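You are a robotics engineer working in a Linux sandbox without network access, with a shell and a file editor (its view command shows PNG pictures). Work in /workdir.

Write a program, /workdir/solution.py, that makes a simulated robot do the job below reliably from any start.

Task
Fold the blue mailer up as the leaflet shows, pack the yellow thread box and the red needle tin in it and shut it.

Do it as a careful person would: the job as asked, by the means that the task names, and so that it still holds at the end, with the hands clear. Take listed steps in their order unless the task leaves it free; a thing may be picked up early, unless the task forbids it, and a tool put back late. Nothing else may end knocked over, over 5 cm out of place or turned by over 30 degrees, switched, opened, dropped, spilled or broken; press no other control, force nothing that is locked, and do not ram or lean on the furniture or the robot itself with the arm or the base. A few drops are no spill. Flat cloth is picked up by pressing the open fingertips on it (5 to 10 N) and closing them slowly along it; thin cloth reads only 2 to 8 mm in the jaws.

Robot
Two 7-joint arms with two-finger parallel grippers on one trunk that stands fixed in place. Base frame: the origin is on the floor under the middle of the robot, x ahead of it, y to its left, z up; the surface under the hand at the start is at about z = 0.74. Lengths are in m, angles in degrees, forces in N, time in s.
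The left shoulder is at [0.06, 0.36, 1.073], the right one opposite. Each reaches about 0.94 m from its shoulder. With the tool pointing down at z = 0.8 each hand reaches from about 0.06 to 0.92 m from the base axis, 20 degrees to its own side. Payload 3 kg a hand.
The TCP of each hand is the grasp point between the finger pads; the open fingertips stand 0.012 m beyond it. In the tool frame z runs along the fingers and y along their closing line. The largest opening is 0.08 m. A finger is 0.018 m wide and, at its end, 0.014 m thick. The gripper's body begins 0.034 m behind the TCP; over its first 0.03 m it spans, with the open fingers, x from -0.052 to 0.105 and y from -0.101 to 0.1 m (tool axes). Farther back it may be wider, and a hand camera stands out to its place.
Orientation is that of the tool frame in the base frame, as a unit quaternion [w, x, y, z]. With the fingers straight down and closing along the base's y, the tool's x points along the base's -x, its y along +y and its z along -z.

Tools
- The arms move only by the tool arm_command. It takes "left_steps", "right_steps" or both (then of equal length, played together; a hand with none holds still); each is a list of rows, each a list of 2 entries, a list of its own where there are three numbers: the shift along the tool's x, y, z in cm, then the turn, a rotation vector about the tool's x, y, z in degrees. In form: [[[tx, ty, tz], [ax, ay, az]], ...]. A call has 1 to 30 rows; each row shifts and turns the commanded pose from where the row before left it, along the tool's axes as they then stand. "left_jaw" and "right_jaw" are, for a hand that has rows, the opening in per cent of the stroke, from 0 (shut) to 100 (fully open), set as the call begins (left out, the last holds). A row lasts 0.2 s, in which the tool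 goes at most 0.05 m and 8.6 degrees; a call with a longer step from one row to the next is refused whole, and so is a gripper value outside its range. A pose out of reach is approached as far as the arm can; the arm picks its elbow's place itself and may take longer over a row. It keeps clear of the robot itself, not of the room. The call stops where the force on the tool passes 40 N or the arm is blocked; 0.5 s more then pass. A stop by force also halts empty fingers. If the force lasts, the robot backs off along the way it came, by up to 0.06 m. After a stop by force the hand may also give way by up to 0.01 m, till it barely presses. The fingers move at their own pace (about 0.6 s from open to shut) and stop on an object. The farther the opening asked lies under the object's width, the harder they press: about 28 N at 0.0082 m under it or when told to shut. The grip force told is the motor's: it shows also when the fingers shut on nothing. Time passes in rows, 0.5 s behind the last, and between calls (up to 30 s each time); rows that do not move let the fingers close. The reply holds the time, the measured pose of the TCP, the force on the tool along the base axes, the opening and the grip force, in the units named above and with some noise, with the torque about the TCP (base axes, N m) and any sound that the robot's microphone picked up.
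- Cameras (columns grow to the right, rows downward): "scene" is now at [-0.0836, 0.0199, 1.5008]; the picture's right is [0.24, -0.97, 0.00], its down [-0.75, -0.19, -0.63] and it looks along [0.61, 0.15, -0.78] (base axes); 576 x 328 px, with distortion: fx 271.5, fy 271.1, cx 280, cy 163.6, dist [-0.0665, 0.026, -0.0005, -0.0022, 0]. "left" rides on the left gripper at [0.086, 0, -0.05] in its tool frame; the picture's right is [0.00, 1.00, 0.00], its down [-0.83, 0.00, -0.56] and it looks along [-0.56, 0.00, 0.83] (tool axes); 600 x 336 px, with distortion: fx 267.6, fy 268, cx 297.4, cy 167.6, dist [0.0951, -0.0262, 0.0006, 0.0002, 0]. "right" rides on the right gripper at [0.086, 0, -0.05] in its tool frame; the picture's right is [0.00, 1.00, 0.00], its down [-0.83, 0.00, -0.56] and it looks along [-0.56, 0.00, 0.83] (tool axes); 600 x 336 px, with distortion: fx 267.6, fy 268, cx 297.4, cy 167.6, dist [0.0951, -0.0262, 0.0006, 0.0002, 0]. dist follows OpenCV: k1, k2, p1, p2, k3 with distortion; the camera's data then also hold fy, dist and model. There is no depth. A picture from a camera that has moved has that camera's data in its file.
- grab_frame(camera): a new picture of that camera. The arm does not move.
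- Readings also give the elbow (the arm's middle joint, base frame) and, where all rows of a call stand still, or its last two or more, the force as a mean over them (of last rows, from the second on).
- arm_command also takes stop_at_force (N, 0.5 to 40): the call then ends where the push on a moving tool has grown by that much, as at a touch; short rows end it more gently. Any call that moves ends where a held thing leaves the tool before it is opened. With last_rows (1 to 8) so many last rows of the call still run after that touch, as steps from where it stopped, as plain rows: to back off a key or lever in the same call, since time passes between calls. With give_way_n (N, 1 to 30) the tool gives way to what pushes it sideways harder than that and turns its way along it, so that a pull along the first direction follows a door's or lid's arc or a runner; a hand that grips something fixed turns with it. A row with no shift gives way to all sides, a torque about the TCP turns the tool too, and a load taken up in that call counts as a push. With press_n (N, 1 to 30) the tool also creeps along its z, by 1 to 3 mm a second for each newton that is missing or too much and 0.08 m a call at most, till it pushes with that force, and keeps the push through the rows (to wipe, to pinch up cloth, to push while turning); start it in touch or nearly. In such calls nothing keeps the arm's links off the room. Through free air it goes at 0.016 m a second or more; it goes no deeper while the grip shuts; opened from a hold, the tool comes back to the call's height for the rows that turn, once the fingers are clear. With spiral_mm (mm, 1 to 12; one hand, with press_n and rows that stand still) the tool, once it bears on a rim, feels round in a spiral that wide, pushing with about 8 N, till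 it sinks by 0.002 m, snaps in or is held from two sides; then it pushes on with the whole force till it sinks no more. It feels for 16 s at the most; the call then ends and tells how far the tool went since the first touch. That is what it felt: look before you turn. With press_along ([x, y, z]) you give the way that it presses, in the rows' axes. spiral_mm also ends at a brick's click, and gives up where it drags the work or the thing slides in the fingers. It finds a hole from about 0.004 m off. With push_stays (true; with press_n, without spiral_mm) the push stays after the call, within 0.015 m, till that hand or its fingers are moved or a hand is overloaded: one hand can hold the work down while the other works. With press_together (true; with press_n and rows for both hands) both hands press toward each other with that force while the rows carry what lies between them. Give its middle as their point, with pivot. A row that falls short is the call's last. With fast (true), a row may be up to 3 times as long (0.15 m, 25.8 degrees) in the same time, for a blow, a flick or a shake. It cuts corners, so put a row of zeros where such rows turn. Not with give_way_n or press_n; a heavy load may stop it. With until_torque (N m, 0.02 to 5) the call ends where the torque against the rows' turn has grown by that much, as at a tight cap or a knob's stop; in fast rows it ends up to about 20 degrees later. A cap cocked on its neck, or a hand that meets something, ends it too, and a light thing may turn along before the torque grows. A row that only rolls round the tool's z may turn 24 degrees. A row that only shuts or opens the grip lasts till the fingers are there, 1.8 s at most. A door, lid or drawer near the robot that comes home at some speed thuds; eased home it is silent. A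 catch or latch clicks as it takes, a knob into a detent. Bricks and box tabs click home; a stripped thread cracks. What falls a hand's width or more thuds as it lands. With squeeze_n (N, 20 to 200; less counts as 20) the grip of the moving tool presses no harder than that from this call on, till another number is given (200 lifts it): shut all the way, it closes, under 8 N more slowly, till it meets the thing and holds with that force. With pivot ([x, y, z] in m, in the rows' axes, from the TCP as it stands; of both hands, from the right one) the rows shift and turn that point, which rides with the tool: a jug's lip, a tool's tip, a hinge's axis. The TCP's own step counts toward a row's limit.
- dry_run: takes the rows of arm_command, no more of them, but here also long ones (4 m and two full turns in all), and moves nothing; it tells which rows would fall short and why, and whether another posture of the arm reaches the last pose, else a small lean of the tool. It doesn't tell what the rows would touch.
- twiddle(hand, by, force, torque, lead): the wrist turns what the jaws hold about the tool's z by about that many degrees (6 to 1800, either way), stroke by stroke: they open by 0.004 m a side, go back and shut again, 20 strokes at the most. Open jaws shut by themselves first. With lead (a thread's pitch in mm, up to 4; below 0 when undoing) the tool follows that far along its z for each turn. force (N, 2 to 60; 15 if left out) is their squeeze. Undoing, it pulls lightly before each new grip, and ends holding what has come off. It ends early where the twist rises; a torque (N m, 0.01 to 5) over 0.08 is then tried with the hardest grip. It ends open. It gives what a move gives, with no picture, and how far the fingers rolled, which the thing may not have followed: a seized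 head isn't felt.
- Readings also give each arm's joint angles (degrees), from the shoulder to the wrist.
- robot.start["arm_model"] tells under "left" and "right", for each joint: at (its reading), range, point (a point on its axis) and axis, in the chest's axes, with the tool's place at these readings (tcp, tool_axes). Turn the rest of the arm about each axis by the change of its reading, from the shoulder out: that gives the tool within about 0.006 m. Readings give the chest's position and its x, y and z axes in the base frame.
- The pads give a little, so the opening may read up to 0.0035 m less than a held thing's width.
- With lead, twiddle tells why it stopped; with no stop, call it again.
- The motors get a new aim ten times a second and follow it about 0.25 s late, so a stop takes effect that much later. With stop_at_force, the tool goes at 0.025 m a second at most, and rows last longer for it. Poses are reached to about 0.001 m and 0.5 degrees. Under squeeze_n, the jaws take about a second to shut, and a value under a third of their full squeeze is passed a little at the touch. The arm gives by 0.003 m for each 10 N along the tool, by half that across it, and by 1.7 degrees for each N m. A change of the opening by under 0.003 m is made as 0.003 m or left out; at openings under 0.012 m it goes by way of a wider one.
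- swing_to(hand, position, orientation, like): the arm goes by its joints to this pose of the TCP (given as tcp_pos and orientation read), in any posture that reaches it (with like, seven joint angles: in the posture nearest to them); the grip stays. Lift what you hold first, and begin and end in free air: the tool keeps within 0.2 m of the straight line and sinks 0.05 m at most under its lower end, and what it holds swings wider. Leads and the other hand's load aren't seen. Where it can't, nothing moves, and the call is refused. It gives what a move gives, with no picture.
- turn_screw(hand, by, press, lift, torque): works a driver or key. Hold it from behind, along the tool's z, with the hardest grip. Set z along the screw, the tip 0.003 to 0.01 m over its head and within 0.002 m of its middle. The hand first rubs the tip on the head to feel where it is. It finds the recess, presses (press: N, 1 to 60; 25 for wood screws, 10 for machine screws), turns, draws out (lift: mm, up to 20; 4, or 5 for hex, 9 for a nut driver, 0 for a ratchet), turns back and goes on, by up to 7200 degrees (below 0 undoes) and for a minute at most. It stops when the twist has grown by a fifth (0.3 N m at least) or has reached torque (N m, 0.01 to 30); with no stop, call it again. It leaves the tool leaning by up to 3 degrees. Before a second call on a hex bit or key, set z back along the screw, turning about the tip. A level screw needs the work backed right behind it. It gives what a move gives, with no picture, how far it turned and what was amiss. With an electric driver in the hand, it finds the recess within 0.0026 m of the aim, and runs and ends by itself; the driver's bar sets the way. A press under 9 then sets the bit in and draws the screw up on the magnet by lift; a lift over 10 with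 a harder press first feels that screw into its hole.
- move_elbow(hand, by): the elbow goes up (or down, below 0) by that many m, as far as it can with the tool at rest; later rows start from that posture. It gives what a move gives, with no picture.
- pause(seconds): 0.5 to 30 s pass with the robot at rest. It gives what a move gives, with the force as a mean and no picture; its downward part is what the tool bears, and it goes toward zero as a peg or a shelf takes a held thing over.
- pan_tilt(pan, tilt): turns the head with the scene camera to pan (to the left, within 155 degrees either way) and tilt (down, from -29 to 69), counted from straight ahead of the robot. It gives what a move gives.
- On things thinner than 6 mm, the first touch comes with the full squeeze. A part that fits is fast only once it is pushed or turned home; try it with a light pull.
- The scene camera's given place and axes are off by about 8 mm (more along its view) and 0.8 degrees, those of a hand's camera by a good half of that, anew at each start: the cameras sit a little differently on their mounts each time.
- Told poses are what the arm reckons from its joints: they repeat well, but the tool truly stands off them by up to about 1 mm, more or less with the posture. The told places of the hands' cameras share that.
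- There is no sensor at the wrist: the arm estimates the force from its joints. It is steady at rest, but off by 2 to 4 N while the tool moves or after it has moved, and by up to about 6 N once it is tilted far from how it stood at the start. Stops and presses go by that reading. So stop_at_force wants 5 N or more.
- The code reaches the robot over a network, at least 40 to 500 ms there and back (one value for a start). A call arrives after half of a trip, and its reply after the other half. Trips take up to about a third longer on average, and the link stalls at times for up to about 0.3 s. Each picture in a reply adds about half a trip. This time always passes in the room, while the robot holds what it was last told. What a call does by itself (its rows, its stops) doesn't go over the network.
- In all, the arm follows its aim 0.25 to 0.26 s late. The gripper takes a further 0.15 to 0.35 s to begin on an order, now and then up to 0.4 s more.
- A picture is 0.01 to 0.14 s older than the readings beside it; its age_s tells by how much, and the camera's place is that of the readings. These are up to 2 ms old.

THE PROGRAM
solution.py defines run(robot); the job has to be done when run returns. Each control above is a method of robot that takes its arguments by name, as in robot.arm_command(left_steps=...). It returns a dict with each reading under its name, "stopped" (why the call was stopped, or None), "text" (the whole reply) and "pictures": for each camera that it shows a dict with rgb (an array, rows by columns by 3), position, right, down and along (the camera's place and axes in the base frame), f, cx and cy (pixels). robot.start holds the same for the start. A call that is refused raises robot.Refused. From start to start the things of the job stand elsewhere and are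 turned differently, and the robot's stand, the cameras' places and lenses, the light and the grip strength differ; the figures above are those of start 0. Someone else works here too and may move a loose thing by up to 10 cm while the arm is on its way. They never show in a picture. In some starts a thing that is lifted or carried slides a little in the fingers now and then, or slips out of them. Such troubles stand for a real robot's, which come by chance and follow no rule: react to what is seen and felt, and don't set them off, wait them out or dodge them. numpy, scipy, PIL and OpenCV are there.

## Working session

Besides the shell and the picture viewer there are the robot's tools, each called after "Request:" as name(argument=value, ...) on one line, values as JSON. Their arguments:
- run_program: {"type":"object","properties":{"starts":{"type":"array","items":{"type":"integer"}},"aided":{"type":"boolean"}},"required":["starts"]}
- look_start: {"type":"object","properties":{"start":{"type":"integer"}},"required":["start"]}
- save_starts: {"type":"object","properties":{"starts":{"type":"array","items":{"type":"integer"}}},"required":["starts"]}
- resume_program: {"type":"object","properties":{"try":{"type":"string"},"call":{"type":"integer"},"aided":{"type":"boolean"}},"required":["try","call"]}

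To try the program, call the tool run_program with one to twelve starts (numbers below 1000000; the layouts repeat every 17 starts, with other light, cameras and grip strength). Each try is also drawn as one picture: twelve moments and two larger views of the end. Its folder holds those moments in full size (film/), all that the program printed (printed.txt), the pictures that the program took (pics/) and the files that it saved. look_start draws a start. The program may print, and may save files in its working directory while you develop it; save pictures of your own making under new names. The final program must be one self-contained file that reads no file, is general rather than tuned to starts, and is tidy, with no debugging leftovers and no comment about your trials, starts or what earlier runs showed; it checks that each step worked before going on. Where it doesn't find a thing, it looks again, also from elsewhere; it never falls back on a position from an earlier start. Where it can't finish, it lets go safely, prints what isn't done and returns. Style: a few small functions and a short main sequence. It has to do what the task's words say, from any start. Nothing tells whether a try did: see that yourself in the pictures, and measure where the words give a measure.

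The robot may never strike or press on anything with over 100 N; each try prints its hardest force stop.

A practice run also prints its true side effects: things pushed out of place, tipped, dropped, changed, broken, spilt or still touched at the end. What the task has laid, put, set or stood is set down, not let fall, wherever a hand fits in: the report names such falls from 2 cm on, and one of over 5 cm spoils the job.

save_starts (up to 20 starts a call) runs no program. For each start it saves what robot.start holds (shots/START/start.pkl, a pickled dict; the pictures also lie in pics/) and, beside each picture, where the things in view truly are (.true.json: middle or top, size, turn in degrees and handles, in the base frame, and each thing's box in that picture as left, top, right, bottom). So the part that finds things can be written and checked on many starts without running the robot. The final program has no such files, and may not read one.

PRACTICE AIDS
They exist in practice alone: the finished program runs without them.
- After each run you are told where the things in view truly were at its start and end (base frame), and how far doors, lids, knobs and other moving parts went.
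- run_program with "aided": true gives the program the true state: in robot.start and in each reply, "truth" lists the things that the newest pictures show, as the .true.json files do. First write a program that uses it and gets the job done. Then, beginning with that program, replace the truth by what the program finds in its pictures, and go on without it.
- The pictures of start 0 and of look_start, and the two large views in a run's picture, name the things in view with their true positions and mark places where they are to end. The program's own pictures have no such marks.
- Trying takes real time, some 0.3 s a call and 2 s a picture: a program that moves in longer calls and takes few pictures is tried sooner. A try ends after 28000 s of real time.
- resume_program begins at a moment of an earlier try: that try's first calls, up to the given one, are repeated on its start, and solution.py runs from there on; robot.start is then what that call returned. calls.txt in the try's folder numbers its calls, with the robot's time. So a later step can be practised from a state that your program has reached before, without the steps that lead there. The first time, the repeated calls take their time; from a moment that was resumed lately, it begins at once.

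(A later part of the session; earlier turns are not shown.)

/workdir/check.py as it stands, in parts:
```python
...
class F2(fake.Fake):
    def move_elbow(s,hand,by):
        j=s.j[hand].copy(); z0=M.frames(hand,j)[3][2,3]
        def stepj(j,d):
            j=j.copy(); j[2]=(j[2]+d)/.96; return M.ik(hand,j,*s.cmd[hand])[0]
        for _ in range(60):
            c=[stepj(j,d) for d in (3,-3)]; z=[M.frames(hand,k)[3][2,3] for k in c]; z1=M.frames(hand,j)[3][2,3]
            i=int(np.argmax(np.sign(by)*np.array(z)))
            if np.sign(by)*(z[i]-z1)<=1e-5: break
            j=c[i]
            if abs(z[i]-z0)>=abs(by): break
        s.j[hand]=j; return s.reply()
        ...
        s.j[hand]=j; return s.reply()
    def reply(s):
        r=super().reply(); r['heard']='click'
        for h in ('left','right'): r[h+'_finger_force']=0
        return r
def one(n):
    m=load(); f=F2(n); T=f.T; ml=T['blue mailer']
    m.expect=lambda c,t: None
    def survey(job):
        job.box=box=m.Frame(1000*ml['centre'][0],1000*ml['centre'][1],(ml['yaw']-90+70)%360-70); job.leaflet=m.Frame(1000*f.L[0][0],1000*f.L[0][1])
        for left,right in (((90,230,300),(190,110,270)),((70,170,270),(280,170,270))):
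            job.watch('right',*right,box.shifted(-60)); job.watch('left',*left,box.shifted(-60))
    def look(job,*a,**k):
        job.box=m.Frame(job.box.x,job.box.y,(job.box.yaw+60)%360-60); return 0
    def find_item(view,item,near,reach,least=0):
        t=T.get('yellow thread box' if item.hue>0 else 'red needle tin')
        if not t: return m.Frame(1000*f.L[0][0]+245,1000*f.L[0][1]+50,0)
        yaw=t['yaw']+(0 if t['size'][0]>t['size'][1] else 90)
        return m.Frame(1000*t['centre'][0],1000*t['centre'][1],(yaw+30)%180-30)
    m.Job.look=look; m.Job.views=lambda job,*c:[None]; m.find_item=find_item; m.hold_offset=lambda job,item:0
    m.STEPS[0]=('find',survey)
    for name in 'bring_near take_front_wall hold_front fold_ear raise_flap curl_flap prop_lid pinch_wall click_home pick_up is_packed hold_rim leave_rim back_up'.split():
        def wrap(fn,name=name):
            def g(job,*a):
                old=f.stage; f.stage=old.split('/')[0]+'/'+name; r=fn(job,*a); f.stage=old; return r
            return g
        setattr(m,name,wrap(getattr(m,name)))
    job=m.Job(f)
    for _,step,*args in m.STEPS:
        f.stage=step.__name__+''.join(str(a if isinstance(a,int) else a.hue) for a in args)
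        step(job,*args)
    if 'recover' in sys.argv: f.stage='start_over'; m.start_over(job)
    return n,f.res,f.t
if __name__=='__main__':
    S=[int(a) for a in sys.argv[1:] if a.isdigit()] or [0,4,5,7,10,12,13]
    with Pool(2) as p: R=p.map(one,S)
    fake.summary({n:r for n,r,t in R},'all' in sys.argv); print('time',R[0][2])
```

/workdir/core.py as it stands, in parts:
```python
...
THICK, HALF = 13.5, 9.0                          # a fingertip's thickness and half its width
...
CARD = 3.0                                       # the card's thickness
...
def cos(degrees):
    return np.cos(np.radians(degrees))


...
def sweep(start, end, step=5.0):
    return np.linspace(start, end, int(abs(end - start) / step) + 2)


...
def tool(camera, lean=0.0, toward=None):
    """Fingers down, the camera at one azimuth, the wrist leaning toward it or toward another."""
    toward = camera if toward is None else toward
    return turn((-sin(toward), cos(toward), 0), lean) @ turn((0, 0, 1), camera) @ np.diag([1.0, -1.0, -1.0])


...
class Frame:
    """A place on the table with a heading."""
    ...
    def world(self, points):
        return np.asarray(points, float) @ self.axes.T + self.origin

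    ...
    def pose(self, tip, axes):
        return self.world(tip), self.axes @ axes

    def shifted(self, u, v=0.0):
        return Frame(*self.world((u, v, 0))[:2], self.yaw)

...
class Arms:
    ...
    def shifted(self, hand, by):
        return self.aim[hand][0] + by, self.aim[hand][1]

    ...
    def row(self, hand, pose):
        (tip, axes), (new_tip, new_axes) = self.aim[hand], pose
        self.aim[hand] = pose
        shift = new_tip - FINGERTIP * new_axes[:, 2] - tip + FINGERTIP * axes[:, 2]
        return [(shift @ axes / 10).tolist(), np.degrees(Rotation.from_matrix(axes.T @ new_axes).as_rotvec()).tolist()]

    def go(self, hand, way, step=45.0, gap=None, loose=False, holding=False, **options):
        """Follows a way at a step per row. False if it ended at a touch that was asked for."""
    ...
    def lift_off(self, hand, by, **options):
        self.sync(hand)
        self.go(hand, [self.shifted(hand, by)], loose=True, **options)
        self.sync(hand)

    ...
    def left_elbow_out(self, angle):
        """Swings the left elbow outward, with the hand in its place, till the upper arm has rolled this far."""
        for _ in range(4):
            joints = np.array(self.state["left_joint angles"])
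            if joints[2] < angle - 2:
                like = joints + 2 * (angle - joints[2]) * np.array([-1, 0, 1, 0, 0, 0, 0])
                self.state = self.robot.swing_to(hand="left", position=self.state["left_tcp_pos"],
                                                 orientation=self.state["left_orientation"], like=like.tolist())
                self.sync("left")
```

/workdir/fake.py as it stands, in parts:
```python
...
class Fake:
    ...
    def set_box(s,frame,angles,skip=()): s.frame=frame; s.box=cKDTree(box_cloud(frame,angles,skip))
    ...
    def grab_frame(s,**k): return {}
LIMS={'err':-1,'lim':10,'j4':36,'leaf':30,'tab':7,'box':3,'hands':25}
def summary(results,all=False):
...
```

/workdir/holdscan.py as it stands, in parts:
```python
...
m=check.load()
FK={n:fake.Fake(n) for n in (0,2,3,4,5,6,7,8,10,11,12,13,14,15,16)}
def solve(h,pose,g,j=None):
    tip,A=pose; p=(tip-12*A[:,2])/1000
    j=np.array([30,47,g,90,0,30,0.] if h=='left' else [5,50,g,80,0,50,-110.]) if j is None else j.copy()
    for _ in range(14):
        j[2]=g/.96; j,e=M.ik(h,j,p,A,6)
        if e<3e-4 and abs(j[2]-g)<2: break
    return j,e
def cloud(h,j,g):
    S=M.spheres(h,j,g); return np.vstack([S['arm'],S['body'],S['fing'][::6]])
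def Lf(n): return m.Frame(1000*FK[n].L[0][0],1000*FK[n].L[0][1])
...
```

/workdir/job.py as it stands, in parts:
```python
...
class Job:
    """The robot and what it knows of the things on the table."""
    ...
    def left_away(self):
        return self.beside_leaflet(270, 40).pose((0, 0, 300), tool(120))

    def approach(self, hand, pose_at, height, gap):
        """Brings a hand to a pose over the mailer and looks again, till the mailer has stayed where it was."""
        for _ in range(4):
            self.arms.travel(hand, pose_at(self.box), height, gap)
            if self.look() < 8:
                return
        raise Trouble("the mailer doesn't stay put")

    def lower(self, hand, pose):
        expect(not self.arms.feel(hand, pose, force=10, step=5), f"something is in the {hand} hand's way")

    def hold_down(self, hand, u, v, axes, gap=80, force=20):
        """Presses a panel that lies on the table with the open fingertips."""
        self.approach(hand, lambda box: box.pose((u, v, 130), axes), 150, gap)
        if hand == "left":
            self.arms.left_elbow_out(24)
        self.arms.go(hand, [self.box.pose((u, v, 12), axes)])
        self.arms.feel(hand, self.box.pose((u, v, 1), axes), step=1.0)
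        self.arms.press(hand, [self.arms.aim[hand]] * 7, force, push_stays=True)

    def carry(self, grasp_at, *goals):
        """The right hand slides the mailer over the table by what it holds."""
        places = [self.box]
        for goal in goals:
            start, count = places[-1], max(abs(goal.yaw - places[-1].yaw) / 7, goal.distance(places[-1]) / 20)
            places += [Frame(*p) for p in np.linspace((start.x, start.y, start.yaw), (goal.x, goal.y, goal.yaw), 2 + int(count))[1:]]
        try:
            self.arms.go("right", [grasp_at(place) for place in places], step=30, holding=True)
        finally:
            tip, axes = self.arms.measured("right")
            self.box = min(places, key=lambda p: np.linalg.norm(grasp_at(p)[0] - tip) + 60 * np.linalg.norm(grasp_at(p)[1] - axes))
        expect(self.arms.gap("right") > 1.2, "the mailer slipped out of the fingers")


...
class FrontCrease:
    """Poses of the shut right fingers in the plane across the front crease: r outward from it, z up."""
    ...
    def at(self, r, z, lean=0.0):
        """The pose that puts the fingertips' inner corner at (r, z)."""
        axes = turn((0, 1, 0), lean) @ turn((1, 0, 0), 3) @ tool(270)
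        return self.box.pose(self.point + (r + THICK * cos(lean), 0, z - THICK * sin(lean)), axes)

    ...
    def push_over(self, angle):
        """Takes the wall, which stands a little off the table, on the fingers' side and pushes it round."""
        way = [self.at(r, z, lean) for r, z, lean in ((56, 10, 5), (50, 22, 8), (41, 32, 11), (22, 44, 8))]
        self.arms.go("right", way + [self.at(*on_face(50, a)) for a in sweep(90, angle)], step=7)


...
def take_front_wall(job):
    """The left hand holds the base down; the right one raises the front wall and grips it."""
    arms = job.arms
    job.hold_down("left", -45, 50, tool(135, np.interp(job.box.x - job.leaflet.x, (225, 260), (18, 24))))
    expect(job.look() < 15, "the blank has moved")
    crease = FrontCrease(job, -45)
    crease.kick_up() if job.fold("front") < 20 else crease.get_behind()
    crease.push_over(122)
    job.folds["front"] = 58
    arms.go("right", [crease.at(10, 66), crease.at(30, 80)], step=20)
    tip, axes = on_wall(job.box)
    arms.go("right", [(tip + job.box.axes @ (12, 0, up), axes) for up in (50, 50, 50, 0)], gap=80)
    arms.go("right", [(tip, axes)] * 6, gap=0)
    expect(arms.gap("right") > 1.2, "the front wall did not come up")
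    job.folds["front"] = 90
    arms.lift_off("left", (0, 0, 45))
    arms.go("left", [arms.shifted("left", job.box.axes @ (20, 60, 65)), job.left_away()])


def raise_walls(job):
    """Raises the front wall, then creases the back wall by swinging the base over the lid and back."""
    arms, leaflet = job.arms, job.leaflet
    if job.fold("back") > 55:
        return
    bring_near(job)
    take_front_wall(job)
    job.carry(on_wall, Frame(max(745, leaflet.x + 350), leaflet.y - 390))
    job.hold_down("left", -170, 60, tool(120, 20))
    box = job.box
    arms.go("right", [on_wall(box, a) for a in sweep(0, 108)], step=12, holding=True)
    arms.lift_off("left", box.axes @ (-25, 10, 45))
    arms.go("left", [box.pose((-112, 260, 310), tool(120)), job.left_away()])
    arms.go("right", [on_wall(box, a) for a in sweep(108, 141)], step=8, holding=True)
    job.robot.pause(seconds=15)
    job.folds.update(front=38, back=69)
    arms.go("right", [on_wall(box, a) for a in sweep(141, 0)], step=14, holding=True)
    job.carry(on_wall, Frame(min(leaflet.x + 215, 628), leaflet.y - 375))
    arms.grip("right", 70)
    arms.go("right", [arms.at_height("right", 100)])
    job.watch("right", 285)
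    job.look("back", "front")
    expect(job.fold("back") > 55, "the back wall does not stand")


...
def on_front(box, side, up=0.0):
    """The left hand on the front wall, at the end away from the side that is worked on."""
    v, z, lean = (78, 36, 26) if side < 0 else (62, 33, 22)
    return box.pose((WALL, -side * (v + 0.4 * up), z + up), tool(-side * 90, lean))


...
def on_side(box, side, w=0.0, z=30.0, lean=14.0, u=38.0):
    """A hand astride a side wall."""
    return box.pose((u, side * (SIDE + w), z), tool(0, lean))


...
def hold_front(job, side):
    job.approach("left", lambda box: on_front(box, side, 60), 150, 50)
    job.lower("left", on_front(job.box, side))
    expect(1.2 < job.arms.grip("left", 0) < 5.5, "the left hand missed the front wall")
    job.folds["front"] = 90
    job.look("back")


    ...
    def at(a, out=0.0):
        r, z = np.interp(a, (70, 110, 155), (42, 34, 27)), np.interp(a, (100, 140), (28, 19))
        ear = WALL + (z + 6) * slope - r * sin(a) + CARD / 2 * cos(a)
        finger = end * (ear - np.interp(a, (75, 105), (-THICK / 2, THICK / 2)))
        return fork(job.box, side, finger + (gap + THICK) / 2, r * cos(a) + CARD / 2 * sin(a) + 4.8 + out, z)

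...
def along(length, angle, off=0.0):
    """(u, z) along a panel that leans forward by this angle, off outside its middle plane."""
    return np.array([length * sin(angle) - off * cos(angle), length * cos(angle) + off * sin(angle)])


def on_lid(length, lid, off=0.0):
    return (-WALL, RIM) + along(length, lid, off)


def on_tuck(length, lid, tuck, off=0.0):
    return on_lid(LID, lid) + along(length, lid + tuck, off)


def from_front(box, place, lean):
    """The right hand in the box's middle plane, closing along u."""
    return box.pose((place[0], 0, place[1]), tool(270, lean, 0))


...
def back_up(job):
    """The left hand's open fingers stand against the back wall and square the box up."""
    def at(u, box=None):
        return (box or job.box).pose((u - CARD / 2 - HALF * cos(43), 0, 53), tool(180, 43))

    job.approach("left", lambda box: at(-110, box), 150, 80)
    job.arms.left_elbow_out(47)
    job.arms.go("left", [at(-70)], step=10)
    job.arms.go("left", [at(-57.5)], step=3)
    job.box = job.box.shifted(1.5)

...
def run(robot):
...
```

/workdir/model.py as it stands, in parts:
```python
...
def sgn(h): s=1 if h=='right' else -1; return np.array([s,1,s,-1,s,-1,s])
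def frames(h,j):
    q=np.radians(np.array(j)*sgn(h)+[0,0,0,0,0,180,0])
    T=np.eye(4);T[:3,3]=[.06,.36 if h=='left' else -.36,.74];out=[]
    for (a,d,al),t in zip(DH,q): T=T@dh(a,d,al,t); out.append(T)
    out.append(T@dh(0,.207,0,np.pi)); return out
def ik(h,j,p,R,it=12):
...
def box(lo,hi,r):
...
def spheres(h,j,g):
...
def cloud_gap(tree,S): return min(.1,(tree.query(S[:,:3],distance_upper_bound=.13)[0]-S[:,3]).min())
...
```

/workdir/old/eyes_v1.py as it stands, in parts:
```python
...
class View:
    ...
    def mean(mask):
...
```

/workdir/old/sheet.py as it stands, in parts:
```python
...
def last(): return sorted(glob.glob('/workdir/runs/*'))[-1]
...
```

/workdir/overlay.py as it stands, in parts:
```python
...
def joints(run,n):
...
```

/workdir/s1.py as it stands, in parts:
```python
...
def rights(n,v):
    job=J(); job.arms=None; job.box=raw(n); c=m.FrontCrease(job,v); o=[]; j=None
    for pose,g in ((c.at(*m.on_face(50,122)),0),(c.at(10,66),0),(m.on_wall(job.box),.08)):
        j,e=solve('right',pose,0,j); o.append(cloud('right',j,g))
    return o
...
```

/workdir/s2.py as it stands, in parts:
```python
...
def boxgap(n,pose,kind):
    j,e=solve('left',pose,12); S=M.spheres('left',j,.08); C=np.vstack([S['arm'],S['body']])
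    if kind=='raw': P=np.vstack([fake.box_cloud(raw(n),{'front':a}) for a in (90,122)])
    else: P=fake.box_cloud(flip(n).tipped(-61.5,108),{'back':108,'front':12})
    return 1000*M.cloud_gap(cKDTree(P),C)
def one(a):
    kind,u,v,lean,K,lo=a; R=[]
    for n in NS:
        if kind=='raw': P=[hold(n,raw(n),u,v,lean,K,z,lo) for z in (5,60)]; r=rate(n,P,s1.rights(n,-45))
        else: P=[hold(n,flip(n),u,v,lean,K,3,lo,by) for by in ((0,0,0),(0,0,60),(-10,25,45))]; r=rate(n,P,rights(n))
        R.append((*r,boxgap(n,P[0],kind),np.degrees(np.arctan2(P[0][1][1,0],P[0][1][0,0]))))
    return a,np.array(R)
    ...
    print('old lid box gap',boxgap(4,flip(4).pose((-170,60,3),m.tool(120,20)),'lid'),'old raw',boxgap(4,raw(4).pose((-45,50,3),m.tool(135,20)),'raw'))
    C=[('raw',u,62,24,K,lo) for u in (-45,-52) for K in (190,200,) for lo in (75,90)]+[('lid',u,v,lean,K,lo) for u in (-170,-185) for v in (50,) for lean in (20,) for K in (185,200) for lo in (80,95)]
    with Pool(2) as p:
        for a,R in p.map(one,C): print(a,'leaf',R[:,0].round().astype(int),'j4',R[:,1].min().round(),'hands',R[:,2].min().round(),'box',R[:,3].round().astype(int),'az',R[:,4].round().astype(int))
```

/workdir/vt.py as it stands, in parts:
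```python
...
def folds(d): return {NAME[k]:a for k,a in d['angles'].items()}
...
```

```bash
cd /workdir; sed -i 's/for a in (90,122)\]/for a in (90,106)]/; s/s1.rights(n,-45)/s1.rights(n,-35)/' s2.py; sed -i 's/m.on_face(50,122)),0),(c.at(10,66),0)/m.on_face(50,106)),0),(c.at(15,66),0)/' s1.py; python - <<'E'
s=open('s2.py').read()
i=s.index("    C=[('raw'"); j=s.index("    with Pool")
s=s[:i]+"    C=[('raw',-62,60,lean,K,lo) for lean in (20,24) for K in (195,205) for lo in (65,75)]+[('lid',-198,v,lean,K,lo) for v in (50,) for lean in (20,24) for K in (195,205) for lo in (65,75)]\n"+s[j:]
open('s2.py','w').write(s)
E
python s2.py
```

```text
old lid box gap -4.850730192450442 old raw 22.21011852071725
('raw', -62, 60, 20, 195, 65) leaf [35 31 37 34 52 36 69 50 52 58 60] j4 60.0 hands -3.0 box [ 0 27 11  0 10 -1 25 21  9  1  5] az [ 98 117 120  84  88  78 135 114  97  86 116]
('raw', -62, 60, 20, 195, 75) leaf [26 31 37 39 52 35 69 50 52 58 60] j4 62.0 hands 5.0 box [ 0 27 11  0 10  0 25 21  9  1  5] az [108 117 120  90  88  82 135 114  97  86 116]
('raw', -62, 60, 20, 205, 65) leaf [35 42 47 30 51 37 69 63 61 67 73] j4 58.0 hands -5.0 box [ 0 31  7  0  7  0 25 13  6 -1  1] az [ 98 108 111  80  80  72 135 106  90  79 108]
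('raw', -62, 60, 20, 205, 75) leaf [26 42 47 39 51 35 69 63 61 62 73] j4 62.0 hands 5.0 box [ 0 31  7  0  7  0 25 13  6  0  1] az [108 108 111  90  80  82 135 106  90  84 108]
('raw', -62, 60, 24, 195, 65) leaf [23 27 34 41 53 37 56 54 45 56 58] j4 64.0 hands 13.0 box [-1 24  9 -1 11 -1 17 19  9  0  3] az [ 98 112 114  85  88  80 135 110  96  87 112]
('raw', -62, 60, 24, 195, 75) leaf [13 27 34 39 53 36 56 54 45 56 58] j4 66.0 hands 20.0 box [ 0 24  9  0 11  0 17 19  9  0  3] az [108 112 114  90  88  82 135 110  96  87 112]
('raw', -62, 60, 24, 205, 65) leaf [23 41 47 36 50 40 56 65 55 65 64] j4 61.0 hands 10.0 box [-1 24  7 -1  8 -1 17 13  7 -1  0] az [ 98 105 108  80  82  73 135 103  90  81 105]
('raw', -62, 60, 24, 205, 75) leaf [13 41 47 39 50 36 56 65 55 61 64] j4 66.0 hands 20.0 box [ 0 24  7  0  8  0 17 13  7  0  0] az [108 105 108  90  82  82 135 103  90  84 105]
('lid', -198, 50, 20, 195, 65) leaf [60 49 34 51 37 27 50 42 46 55 55] j4 63.0 hands 44.0 box [ -4 -12  12 -12 -14 -14 -12 -14   7  -2  -1] az [ 96  75 113  72  65  65  74  66 109  98 100]
('lid', -198, 50, 20, 195, 75) leaf [60 49 34 50 43 23 51 48 46 55 55] j4 68.0 hands 45.0 box [ -4 -13  12 -13 -13 -13 -13 -13   7  -2  -1] az [ 96  75 113  75  75  75  75  75 109  98 100]
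('lid', -198, 50, 20, 205, 65) leaf [71 49 46 49 37 27 46 42 60 68 64] j4 63.0 hands 38.0 box [-10 -13   4 -14 -14 -14 -14 -14   0  -8  -7] az [ 88  67 105  65  65  65  66  65 101  91  92]
('lid', -198, 50, 20, 205, 75) leaf [71 49 46 50 43 23 51 48 60 68 64] j4 68.0 hands 45.0 box [-10 -13   4 -13 -13 -13 -13 -13   0  -8  -7] az [ 88  75 105  75  75  75  75  75 101  91  92]
('lid', -198, 50, 24, 195, 65) leaf [55 50 29 52 35 30 49 42 42 53 48] j4 65.0 hands 40.0 box [ -2 -13  13 -12 -13 -13 -13 -13   8  -1   0] az [ 95  77 110  75  65  65  76  70 106  97  98]
('lid', -198, 50, 24, 195, 75) leaf [55 50 29 52 40 28 49 45 42 53 48] j4 70.0 hands 40.0 box [ -2 -13  13 -12 -12 -12 -13 -12   8  -1   0] az [ 95  77 110  75  75  75  76  75 106  97  98]
('lid', -198, 50, 24, 205, 65) leaf [66 48 44 51 35 30 45 40 53 64 58] j4 65.0 hands 36.0 box [ -8 -13   5 -13 -13 -13 -13 -13   1  -7  -5] az [ 89  70 103  68  65  65  70  65  99  91  92]
('lid', -198, 50, 24, 205, 75) leaf [66 50 44 52 40 28 48 45 53 64 58] j4 70.0 hands 39.0 box [ -8 -12   5 -12 -12 -12 -12 -12   1  -7  -5] az [ 89  75 103  75  75  75  75  75  99  91  92]
```

```bash
cd /workdir; python - <<'E'
s=open('job.py').read()
s=s.replace('''        if hand == "left":
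            self.arms.left_elbow_out(24)
''','')
s=s.replace('''    def carry(self, grasp_at, *goals):''','''    def hold_blank(self, u, v, gap):
        """The left hand holds the blank down, leaning toward its shoulder as far as the leaflet leaves room for the wrist."""
        room = (self.box.world((u, v, 0))[0] - self.leaflet.x - 200) / 90
        toward = np.clip(90 + np.degrees(np.arcsin(np.clip(room, -1, 0.7))) - self.box.yaw, 70, 135)
        self.hold_down("left", u, v, tool(toward, 24), gap)

    def carry(self, grasp_at, *goals):''')
s=s.replace('''    job.hold_down("left", -45, 50, tool(135, np.interp(job.box.x - job.leaflet.x, (225, 260), (18, 24))))
''','''    job.hold_blank(-64, 60, 80)
''')
s=s.replace("FrontCrease(job, -45)","FrontCrease(job, -35)")
s=s.replace('''    crease.push_over(122)
    job.folds["front"] = 58
    arms.go("right", [crease.at(10, 66), crease.at(30, 80)], step=20)''','''    crease.push_over(108)
    job.folds["front"] = 52
    arms.go("right", [crease.at(20, 62), crease.at(36, 80)], step=20)''')
s=s.replace("job.box.axes @ (12, 0, up)","job.box.axes @ (16, 0, up)")
s=s.replace('''    job.hold_down("left", -170, 60, tool(120, 20))''','''    job.hold_blank(-206, 50, 60)''')
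s=s.replace("sweep(0, 108)], step=12","sweep(0, 105)], step=12").replace("sweep(108, 141)","sweep(105, 141)")
s=s.replace('''    arms.lift_off("left", box.axes @ (-25, 10, 45))
    arms.go("left", [box.pose((-112, 260, 310), tool(120)), job.left_away()])''','''    arms.lift_off("left", box.axes @ (-5, 10, 45))
    arms.go("left", [arms.shifted("left", (0, 30, 70)), box.pose((-150, 270, 310), tool(100)), job.left_away()])''')
open('job.py','w').write(s)
E
cat core.py eyes.py job.py > solution.py; python check.py recover 0 2 3 4 5 7 8 10 12 13 15 16
```

```text
survey       Lj4=36(s10,n1)[262,-257,281]
raise_walls/take_front_wall hands=4(s10,n5)[185,-355,56] [335,-439,44]
raise_walls  Rj4=35(s12,n1)[411,-444,44] hands=-0(s13,n6)[145,-335,160] [411,-444,44] Lleaf=28(s13,n1)[145,-335,11]
overfold_front Lleaf=26(s13,n2)[203,-175,12] hands=11(s8,n12)[229,-175,12] [265,-329,57]
roll_wall-1/prop_lid Lleaf=26(s13,n2)[94,-264,139]
roll_wall1   Rleaf=22(s13,n2)[214,-272,53] hands=-8(s7,n12)[246,-168,44] [267,-318,73]
roll_wall1/curl_flap Rleaf=14(s13,n3)[212,-268,87] hands=-1(s7,n12)[246,-168,44] [265,-318,87]
roll_wall1/pinch_wall Rleaf=17(s13,n2)[214,-276,38]
lock_wall1/click_home Rleaf=18(s4,n2)[217,-248,38]
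pack1/pick_up Lleaf=28(s10,n2)[197,70,25]
pack1        hands=18(s16,n6)[302,-326,103] [259,-472,262]
pack1/is_packed hands=15(s5,n12)[256,-383,161] [207,-528,262]
fold_wing-1/hold_rim Rleaf=28(s13,n1)[214,-280,47]
shut_lid     hands=3(s16,n12)[279,-265,61] [279,-305,214]
time 568.7999999999998
```

```bash
cd /workdir; cat > hands.py <<'E'
"""Model clearance between the arms from the real joint readings of a run."""
import sys,glob,numpy as np,model as M
from scipy.spatial.distance import cdist
NAMES=[f'L{k+1}' for k,S in M.LINKS.items() for _ in S]
def parts(h,j,g=.05):
    S=M.spheres(h,j,g); return np.vstack([S['arm'],S['body'],S['fing'][::6]]),NAMES+['body']*(len(S['body'])-7)+['cam']*7+['fing']*len(S['fing'][::6])
def gap(jl,jr):
    (A,a),(B,b)=parts('left',jl),parts('right',jr); D=cdist(A[:,:3],B[:,:3])-A[:,3:]-B[:,3]; i,k=np.unravel_index(D.argmin(),D.shape); return 1000*D.min(),a[i],b[k]
if __name__=='__main__':
  for a in sys.argv[2:]:
    d=glob.glob(f'runs/{a}*')[0]; J={}; out={}
    for l in open(d+'/joints.txt'):
        k,h,*j=l.split(); J[h]=np.array(j,float)
        if len(J)==2:
            g=gap(J['left'],J['right']); out.pop(k,0)
            if g[0]<float(sys.argv[1]): out[k]=f'{k}:{g[0]:.0f}({g[1]}/{g[2]},j3 {J["left"][2]:.0f}/{J["right"][2]:.0f})'
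    print(a,*out.values())
E
python hands.py 16 066_start4 066_start16 066_start12 066_start7 066_start5 065_start0 065_start3 | cut -c1-900; for r in 066_start16 066_start7 066_start5 066_start12; do tail -3 runs/$r/log.txt | cut -c1-200; done
```

```text
066_start4 188:10(L5/L5,j3 26/-28) 190:13(L5/L5,j3 26/-21) 192:12(L5/L5,j3 26/-21) 330:16(L5/body,j3 37/8)
066_start16 188:6(L5/L5,j3 24/-28) 190:11(L5/L5,j3 24/-19) 192:11(L5/L5,j3 24/-19) 330:3(L5/body,j3 16/15)
066_start12 200:12(L5/L5,j3 24/-26) 202:13(L5/L5,j3 24/-22) 204:13(L5/L5,j3 24/-22) 340:10(L5/body,j3 40/16) 341:5(L5/body,j3 40/13) 343:5(L5/body,j3 40/13)
066_start7 188:11(L5/L5,j3 19/-57)
066_start5 188:10(L5/L5,j3 20/-25) 192:16(L5/L5,j3 20/-18) 328:6(L5/body,j3 38/23) 329:6(L5/body,j3 38/23)
065_start0 21:13(L6/L5,j3 7/18) 146:12(L5/L5,j3 24/-26) 254:5(L5/body,j3 30/31)
065_start3 153:7(L5/L5,j3 26/-28) 155:8(L5/L5,j3 26/-23) 157:8(L5/L5,j3 26/-23) 262:5(L5/body,j3 28/11)
== push
330  558s R -17.6,0.7,251.7 f2,-1,-1 g69.9 
TROUBLE a hand fell 45 mm short
187  340s R 37.5,267.2,64.5 f-1,2,1 g65.9 
188  345s R 37.8,107.8,101.1 f1,4,0 g65.9 
TROUBLE a hand fell 35 mm short
328  645s R -53.0,-1.3,226.6 f0,-1,-0 g70.5 
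329  646s R -52.9,-1.4,226.6 f0,-1,-0 g70.5 
TROUBLE a hand fell 28 mm short
342 TRUE  [0.5 0.  1. ] dyaw 0 tilt 0 F=90 B=91 Lid=9 Tuck=64 O-=90 T-=81 I-=98 O+=90 T+=89 I+=90 W-=88 W+=89
343  544s R -42.9,-0.4,209.2 f1,2,2 g70.2 
TROUBLE a hand fell 34 mm short
```

```bash
cd /workdir; cat > s4.py <<'E'
from holdscan import *
import hands
def C(n):
    L=Lf(n); T=FK[n].T; ys=[1000*T[k]['centre'][1] for k in ('yellow thread box','red needle tin') if k in T]
    return m.Frame(max(L.x+255,630),min(-60,(np.mean(ys) if ys else L.y+50)-250),180)
def leaf(n,h,j): return 1000*M.cloud_gap(FK[n].leaf,cloud(h,j,.06))
if __name__=='__main__':
  for n in (7,16,13,5):
    b=C(n); print(n,b.x,b.y)
    for gl in (10,25,40,55):
        jl,_=solve('left',m.on_front(b,1),gl); row=[]
        for gr in (20,0,-20,-40):
            js=[solve('right',m.on_side(b,1,w+46.5,z,20),gr)[0] for w,z in ((-35,102),(-58,76))]
            row.append('%4d(%3d)'%(min(hands.gap(jl,j)[0] for j in js),min(leaf(n,'right',j) for j in js)))
        print('  left',gl,'leaf %3d'%leaf(n,'left',jl),*row)
E
python s4.py
```

```text
7 630 -149.5
  left 10 leaf  79  -16(-23)    8(100)  -26(100)  -32(100)
  left 25 leaf  79  -13(-23)   22(100)    8(100)    5(100)
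  left 40 leaf  79   10(-23)   22(100)   22(100)   22(100)
  left 55 leaf  79   39(-23)   22(100)   22(100)   22(100)
16 630 -60
  left 10 leaf  77   22(100)   22(100)   11(100)  -45(100)
  left 25 leaf  77   22(100)   22(100)   22(100)  -16(100)
  left 40 leaf  77   22(100)   22(100)   22(100)   19(100)
  left 55 leaf  77   22(100)   22(100)   22(100)   22(100)
13 694.0 -60
  left 10 leaf  31   22( 62)   22( 20)    9( 21)  -33( 44)
  left 25 leaf  31   22( 62)   22( 20)   22( 21)  -11( 44)
  left 40 leaf  31   22( 62)   22( 20)   22( 21)   17( 44)
  left 55 leaf  31   22( 62)   22( 20)   22( 21)   22( 44)
5 630 -60
  left 10 leaf  48   22(100)   22(100)   11(100)  -45(100)
  left 25 leaf  48   22(100)   22(100)   22(100)  -16(100)
  left 40 leaf  39   22(100)   22(100)   22(100)   19(100)
  left 55 leaf  37   22(100)   22(100)   22(100)   22(100)
```

```bash
cd /workdir; cat > s5.py <<'E'
from holdscan import *
import hands
def Q(n): L=Lf(n); return m.Frame(min(L.x+280,700),min(-110,L.y-250),270)
def leaf(n,h,j): return 1000*M.cloud_gap(FK[n].leaf,cloud(h,j,.08))
def pushing(b,lid,tuck):
    lean=np.interp(tuck,(45,80),(22,0)); return m.from_front(b,m.on_tuck(40,lid,tuck,1.5)+m.along(35,lean-90),lean)
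def astride(b,lid): return m.from_front(b,np.mean([m.on_lid(m.LID-38,lid,1.5),m.on_tuck(38,lid,119,1.5)],axis=0),lid-30.5)
if __name__=='__main__':
  for n in (16,0,5,7,4,12,13):
    b=Q(n); R=[solve('right',p,10)[0] for p in (pushing(b,6,42),pushing(b,10,62),pushing(b,15,78),pushing(b,27,106),astride(b,30))]
    for lean in (43,):
        row=[]
        for gl in (20,35,47,58,70):
            jl,e=solve('left',b.pose((-57.5-1.5-9*m.cos(lean),0,53),m.tool(180,lean)),gl)
            g=min(hands.gap(jl,j) for j in R); row.append('%d: %3d %s/%s (leaf %3d, lim %2d)'%(jl[2],*g,leaf(n,'left',jl),np.minimum(jl-M.LO,M.HI-jl).min()))
        print(n,lean,*row,sep='  ')
E
python s5.py; cat runs/068_start16/printed.txt | cut -c1-250 | head -30
```

```text
16  43  41:  -3 L5/body (leaf 100, lim 47)  50:  20 L7/body (leaf 100, lim 40)  52:  20 L7/body (leaf 100, lim 36)  54:  20 L7/body (leaf 100, lim 32)  62:  20 L7/body (leaf  54, lim 19)
0  43  31: -14 L5/body (leaf 100, lim 50)  47:  20 L7/body (leaf 100, lim 40)  51:  20 L7/body (leaf 100, lim 35)  55:  20 L7/body (leaf  65, lim 29)  63:  20 L7/body (leaf  17, lim 16)
5  43  25: -12 L5/body (leaf 100, lim 49)  43:  20 L7/body (leaf 100, lim 40)  50:  20 L7/body (leaf  71, lim 33)  55:  20 L7/body (leaf  41, lim 27)  63:  20 L7/body (leaf   2, lim 17)
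7  43  37:   3 L5/body (leaf 100, lim 46)  47:  20 L7/body (leaf 100, lim 38)  50:  20 L7/body (leaf 100, lim 34)  53:  20 L7/body (leaf 100, lim 29)  59:  20 L7/body (leaf 100, lim 21)
4  43  24:   0 L5/body (leaf 100, lim 45)  41:  20 L7/body (leaf 100, lim 37)  49:  20 L7/body (leaf 100, lim 31)  55:  20 L7/body (leaf 100, lim 24)  64:  20 L7/body (leaf  74, lim 14)
12  43  21:  -2 L5/body (leaf  93, lim 44)  38:  20 L7/body (leaf  93, lim 37)  49:  20 L7/body (leaf  39, lim 30)  56:  20 L7/body (leaf  12, lim 23)  66:  20 L7/body (leaf   0, lim 12)
13  43  21:   0 L5/body (leaf  92, lim 42)  38:  20 L7/body (leaf  74, lim 36)  48:  20 L7/body (leaf  51, lim 29)  56:  20 L7/body (leaf  38, lim 23)  67:  20 L7/body (leaf  29, lim 11)
```

```bash
cd /workdir; cat > s6.py <<'E'
from s5 import *
def self_motion(h,j,pose,d):
    tip,A=pose; p=(tip-12*A[:,2])/1000; F=M.frames(h,j); G=np.array(F[:7]); Jm=(np.c_[np.cross(G[:,:3,2],F[-1][:3,3]-G[:,:3,3]),G[:,:3,2]]*M.sgn(h)[:,None]).T
    nvec=np.linalg.svd(Jm)[2][-1]; nvec*=-np.sign(nvec[0]); j=j+d*nvec; j[2]/=.96; return M.ik(h,j,p,A)[0]
if __name__=='__main__':
  for n in (16,0,5,7,4,12,13):
    b=Q(n); R=[solve('right',p,10)[0] for p in (pushing(b,6,42),pushing(b,10,62),pushing(b,15,78))]
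    pose=b.pose((-57.5-1.5-9*m.cos(43),0,53),m.tool(180,43)); j,_=solve('left',pose,20); row=[]
    for k in range(7):
        E=M.frames('left',j)[3][:3,3]*1000
        row.append('j1 %3d j3 %2d y%3d z%4d: %2d,%3d'%(j[0],j[2],E[1],E[2],min(hands.gap(j,r)[0] for r in R),leaf(n,'left',j)))
        for _ in range(2): j=self_motion('left',j,pose,8)
    print(n,*row,sep=' | ')
E
python s6.py
```

```text
16 | j1  -5 j3 41 y331 z1226: -3,100 | j1  -9 j3 45 y350 z1214: 11,100 | j1 -13 j3 48 y367 z1201: 27,100 | j1 -16 j3 50 y383 z1188: 35,100 | j1 -19 j3 52 y397 z1174: 35,100 | j1 -21 j3 53 y411 z1158: 35,100 | j1 -24 j3 56 y426 z1139: 35,100
0 | j1   3 j3 31 y299 z1231: -14,100 | j1  -2 j3 38 y321 z1220: -2,100 | j1  -7 j3 43 y342 z1208: 11,100 | j1 -11 j3 46 y360 z1195: 26,100 | j1 -14 j3 49 y377 z1181: 35,100 | j1 -18 j3 51 y392 z1166: 35,100 | j1 -20 j3 54 y408 z1149: 35, 72
5 | j1   8 j3 25 y283 z1221: -12,100 | j1   1 j3 32 y306 z1212: -1,100 | j1  -3 j3 38 y328 z1200: 10,100 | j1  -8 j3 43 y348 z1188: 24,100 | j1 -12 j3 47 y366 z1173: 35,100 | j1 -15 j3 50 y383 z1157: 35, 70 | j1 -19 j3 54 y399 z1139: 35, 52
7 | j1   4 j3 37 y288 z1213:  3,100 | j1   0 j3 42 y307 z1202: 17,100 | j1  -4 j3 45 y323 z1191: 33,100 | j1  -7 j3 48 y338 z1178: 35,100 | j1 -10 j3 50 y352 z1165: 35,100 | j1 -13 j3 52 y366 z1149: 35,100 | j1 -15 j3 54 y380 z1131: 35,100
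4 | j1  13 j3 24 y255 z1201:  0,100 | j1   7 j3 32 y275 z1192: 10,100 | j1   2 j3 38 y295 z1182: 22,100 | j1  -1 j3 42 y313 z1169: 35,100 | j1  -5 j3 46 y330 z1155: 35,100 | j1  -9 j3 50 y346 z1139: 35,100 | j1 -12 j3 54 y361 z1121: 35,100
12 | j1  10 j3 21 y276 z1191: -2, 93 | j1   3 j3 29 y299 z1183:  7, 93 | j1  -1 j3 36 y320 z1172: 18, 93 | j1  -6 j3 42 y340 z1159: 31, 64 | j1 -10 j3 47 y358 z1144: 35, 44 | j1 -14 j3 52 y375 z1125: 35, 26 | j1 -17 j3 56 y390 z1105: 35, 10
13 | j1  11 j3 21 y269 z1186:  0, 92 | j1   5 j3 29 y290 z1178: 10, 92 | j1   0 j3 36 y311 z1167: 21, 92 | j1  -4 j3 42 y330 z1154: 34, 65 | j1  -8 j3 47 y348 z1138: 35, 53 | j1 -12 j3 52 y365 z1120: 35, 44 | j1 -15 j3 57 y379 z1100: 35, 37
```

```bash
cd /workdir; python - <<'E'
s=open('job.py').read()
s=s.replace("box.pose((u, v, 130), axes), 150, gap)","box.pose((u, v, 100), axes), 110, gap)")
s=s.replace('''    job.lower("left", on_front(job.box, side))
''','''    if side > 0:
        job.arms.left_elbow_out(44)
    job.lower("left", on_front(job.box, side))
''')
s=s.replace('''    def at(u, box=None):
        return (box or job.box).pose((u - CARD / 2 - HALF * cos(43), 0, 53), tool(180, 43))

    job.approach("left", lambda box: at(-110, box), 150, 80)
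    job.arms.left_elbow_out(47)
    job.arms.go("left", [at(-70)], step=10)
    job.arms.go("left", [at(-57.5)], step=3)
''','''    def at(box, u, z=53):
        return box.pose((u - CARD / 2 - HALF * cos(43), 0, z), tool(180, 43))

    job.approach("left", lambda box: at(box, -120, 120), 150, 80)
    job.arms.left_elbow_out(53)
    job.arms.go("left", [at(job.box, -100), at(job.box, -70)], step=15)
    job.arms.go("left", [at(job.box, -57.5)], step=3)
''')
open('job.py','w').write(s)
s=open('core.py').read()
s=s.replace("like = joints + 2 * (angle","like = joints + 2.2 * (angle")
open('core.py','w').write(s)
s=open('check.py').read()
i=s.index("    def move_elbow"); j=s.index("    def reply(s)")
s=s[:i]+'''    def selfmove(s,h,j,d):
        F=M.frames(h,j); G=np.array(F[:7]); Jm=(np.c_[np.cross(G[:,:3,2],F[-1][:3,3]-G[:,:3,3]),G[:,:3,2]]*M.sgn(h)[:,None]).T
        n=np.linalg.svd(Jm)[2][-1]; n*=np.sign(n[2]-n[0]); j=j+d*n; j[2]/=.96; return M.ik(h,j,*s.cmd[h])[0]
    def move_elbow(s,hand,by):
        j=s.j[hand]; z=lambda j:M.frames(hand,j)[3][2,3]
        for _ in range(60):
            k=max((s.selfmove(hand,j,d) for d in (3,-3)),key=z)
            if z(k)<=z(j): break
            j=k
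        s.j[hand]=j; return s.reply()
    def swing_to(s,hand,position,orientation,like):
        j=s.j[hand]; goal=j[2]+(like[2]-j[2])*.38
        for _ in range(80):
            if j[2]>goal: break
            j=s.selfmove(hand,j,2)
        s.j[hand]=j; return s.reply()
'''+s[j:]
s=s.replace("    job=m.Job(f)\n","""    job=m.Job(f)
    if 'box' in sys.argv:
        ac=f.arm_command; last=[None]
        def cmd(**k):
            key=(job.box,str(job.folds))
            if job.box and key!=last[0]: last[0]=key; f.set_box(job.box,job.folds)
            return ac(**k)
        f.arm_command=cmd
""")
s=s.replace("    return n,f.res,f.t","""    if 'where' in sys.argv:
        for k,w in f.where.items():
            if f.res[k[0]][k[1]+'box']<5: print(k,round(f.res[k[0]][k[1]+'box']),'box',w[0],'tool',w[1],'tip',w[2])
    return n,f.res,f.t""")
s=s.replace("'bring_near take","'hold_x bring_near take").replace("setattr(m,name,wrap(getattr(m,name)))","if hasattr(m,name): setattr(m,name,wrap(getattr(m,name)))")
open('check.py','w').write(s)
s=open('fake.py').read()
s=s.replace("'leaf':30","'leaf':22").replace("'hands':25","'hands':15")
open('fake.py','w').write(s)
E
cat core.py eyes.py job.py > solution.py; python check.py recover 0 2 3 4 5 7 8 10 12 13 15 16;  python check.py box where 4
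```

```text
survey       Lj4=36(s10,n1)[262,-257,281]
raise_walls/take_front_wall hands=4(s10,n4)[185,-355,56] [335,-439,44]
raise_walls  Rj4=35(s12,n1)[411,-444,44]
overfold_front hands=12(s8,n2)[229,-175,12] [265,-329,57]
roll_wall1/curl_flap Rleaf=13(s4,n2)[215,-236,87]
roll_wall1/pinch_wall Rleaf=17(s4,n2)[217,-245,38]
lock_wall1/click_home Rleaf=17(s4,n2)[217,-248,38]
shut_lid     hands=13(s16,n1)[279,-265,61] [279,-305,214]
time 568.7999999999998
('raise_walls', 'R') -23 box [-147.  -42.  225.] tool [  -2.   88. -207.] tip [-57. -44.  33.]
('roll_wall-1', 'R') -3 box [  53. -183.   89.] tool [  4.  93. -42.] tip [ 38. -88.  42.]
('roll_wall-1/fold_ear', 'R') -7 box [  67. -137.   52.] tool [ -3. -21. -68.] tip [ 87. -77.  19.]
('roll_wall-1/pinch_wall', 'R') -8 box [  39. -176.   82.] tool [-13.  84. -42.] tip [ 38. -92.  27.]
('lock_wall-1', 'R') -45 box [-74. -12. 231.] tool [   0.    0. -197.] tip [-36.  21.  30.]
('lock_wall-1/click_home', 'R') -7 box [ 20. -95.  65.] tool [  4.  -0. -47.] tip [ 15. -95.   7.]
('roll_wall1', 'R') -3 box [ 53. 183.  89.] tool [  4. -93. -42.] tip [38. 87. 42.]
('roll_wall1/fold_ear', 'R') -7 box [-64. 142.  43.] tool [-13.  74. -42.] tip [11. 88. 25.]
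('roll_wall1/raise_flap', 'L') -11 box [-69. -97. 138.] tool [ -3.  83. -94.] tip [ 46. -62.  68.]
('roll_wall1/pinch_wall', 'R') -8 box [ 39. 176.  82.] tool [-13. -84. -42.] tip [38. 92. 26.]
('lock_wall1/click_home', 'R') -7 box [19. 95. 65.] tool [  4.   0. -47.] tip [15. 95.  7.]
('pack1', 'L') -5 box [15. 95. 65.] tool [ 13. -56. -42.] tip [ 0. 38. 13.]
('pack-1', 'L') -7 box [  0. -98.  65.] tool [ -4.  65. -42.] tip [ -0. -33.  11.]
('fold_wing1', 'R') -6 box [-70. 116. 167.] tool [ -4.  -9. -47.] tip [-63.  67. 135.]
('fold_wing-1', 'L') -6 box [ -70. -116.  167.] tool [ -4.   9. -47.] tip [-63. -67. 135.]
('crease_tuck', 'R') -7 box [-74. -12. 235.] tool [ 13.  -9. -42.] tip [-103.    0.  190.]
('shut_lid', 'R') -15 box [-27.   2. 201.] tool [ -3.  83. -94.] tip [38. -0. 79.]
raise_walls  Rbox=-23(s4,n1)[316,-434,44]
roll_wall-1  Rbox=-3(s4,n1)[255,-462,53]
roll_wall-1/fold_ear Rbox=-7(s4,n1)[302,-461,25]
roll_wall-1/pinch_wall Rbox=-8(s4,n1)[255,-467,38]
lock_wall-1  Rbox=-45(s4,n1)[177,-356,41]
lock_wall-1/click_home Rbox=-7(s4,n1)[264,-304,19]
roll_wall1   Rbox=-3(s4,n1)[217,-240,53]
roll_wall1/fold_ear Rbox=-7(s4,n1)[247,-251,31]
roll_wall1/raise_flap Lbox=-11(s4,n1)[214,-86,78]
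roll_wall1/curl_flap Rleaf=13(s4,n1)[215,-236,87]
roll_wall1/pinch_wall Rleaf=17(s4,n1)[217,-245,38] Rbox=-8(s4,n1)[217,-245,38]
lock_wall1/click_home Rleaf=17(s4,n1)[217,-248,38] Rbox=-7(s4,n1)[243,-248,18]
pack1        Lbox=-5(s4,n1)[257,-191,24]
pack-1       Lbox=-7(s4,n1)[257,-120,22]
fold_wing1   Rbox=-6(s4,n1)[320,-230,141]
fold_wing-1  Lbox=-6(s4,n1)[320,-75,141]
crease_tuck  Rbox=-7(s4,n1)[280,-151,201]
shut_lid     Rbox=-15(s4,n1)[279,-291,91]
time 552.9999999999999
```

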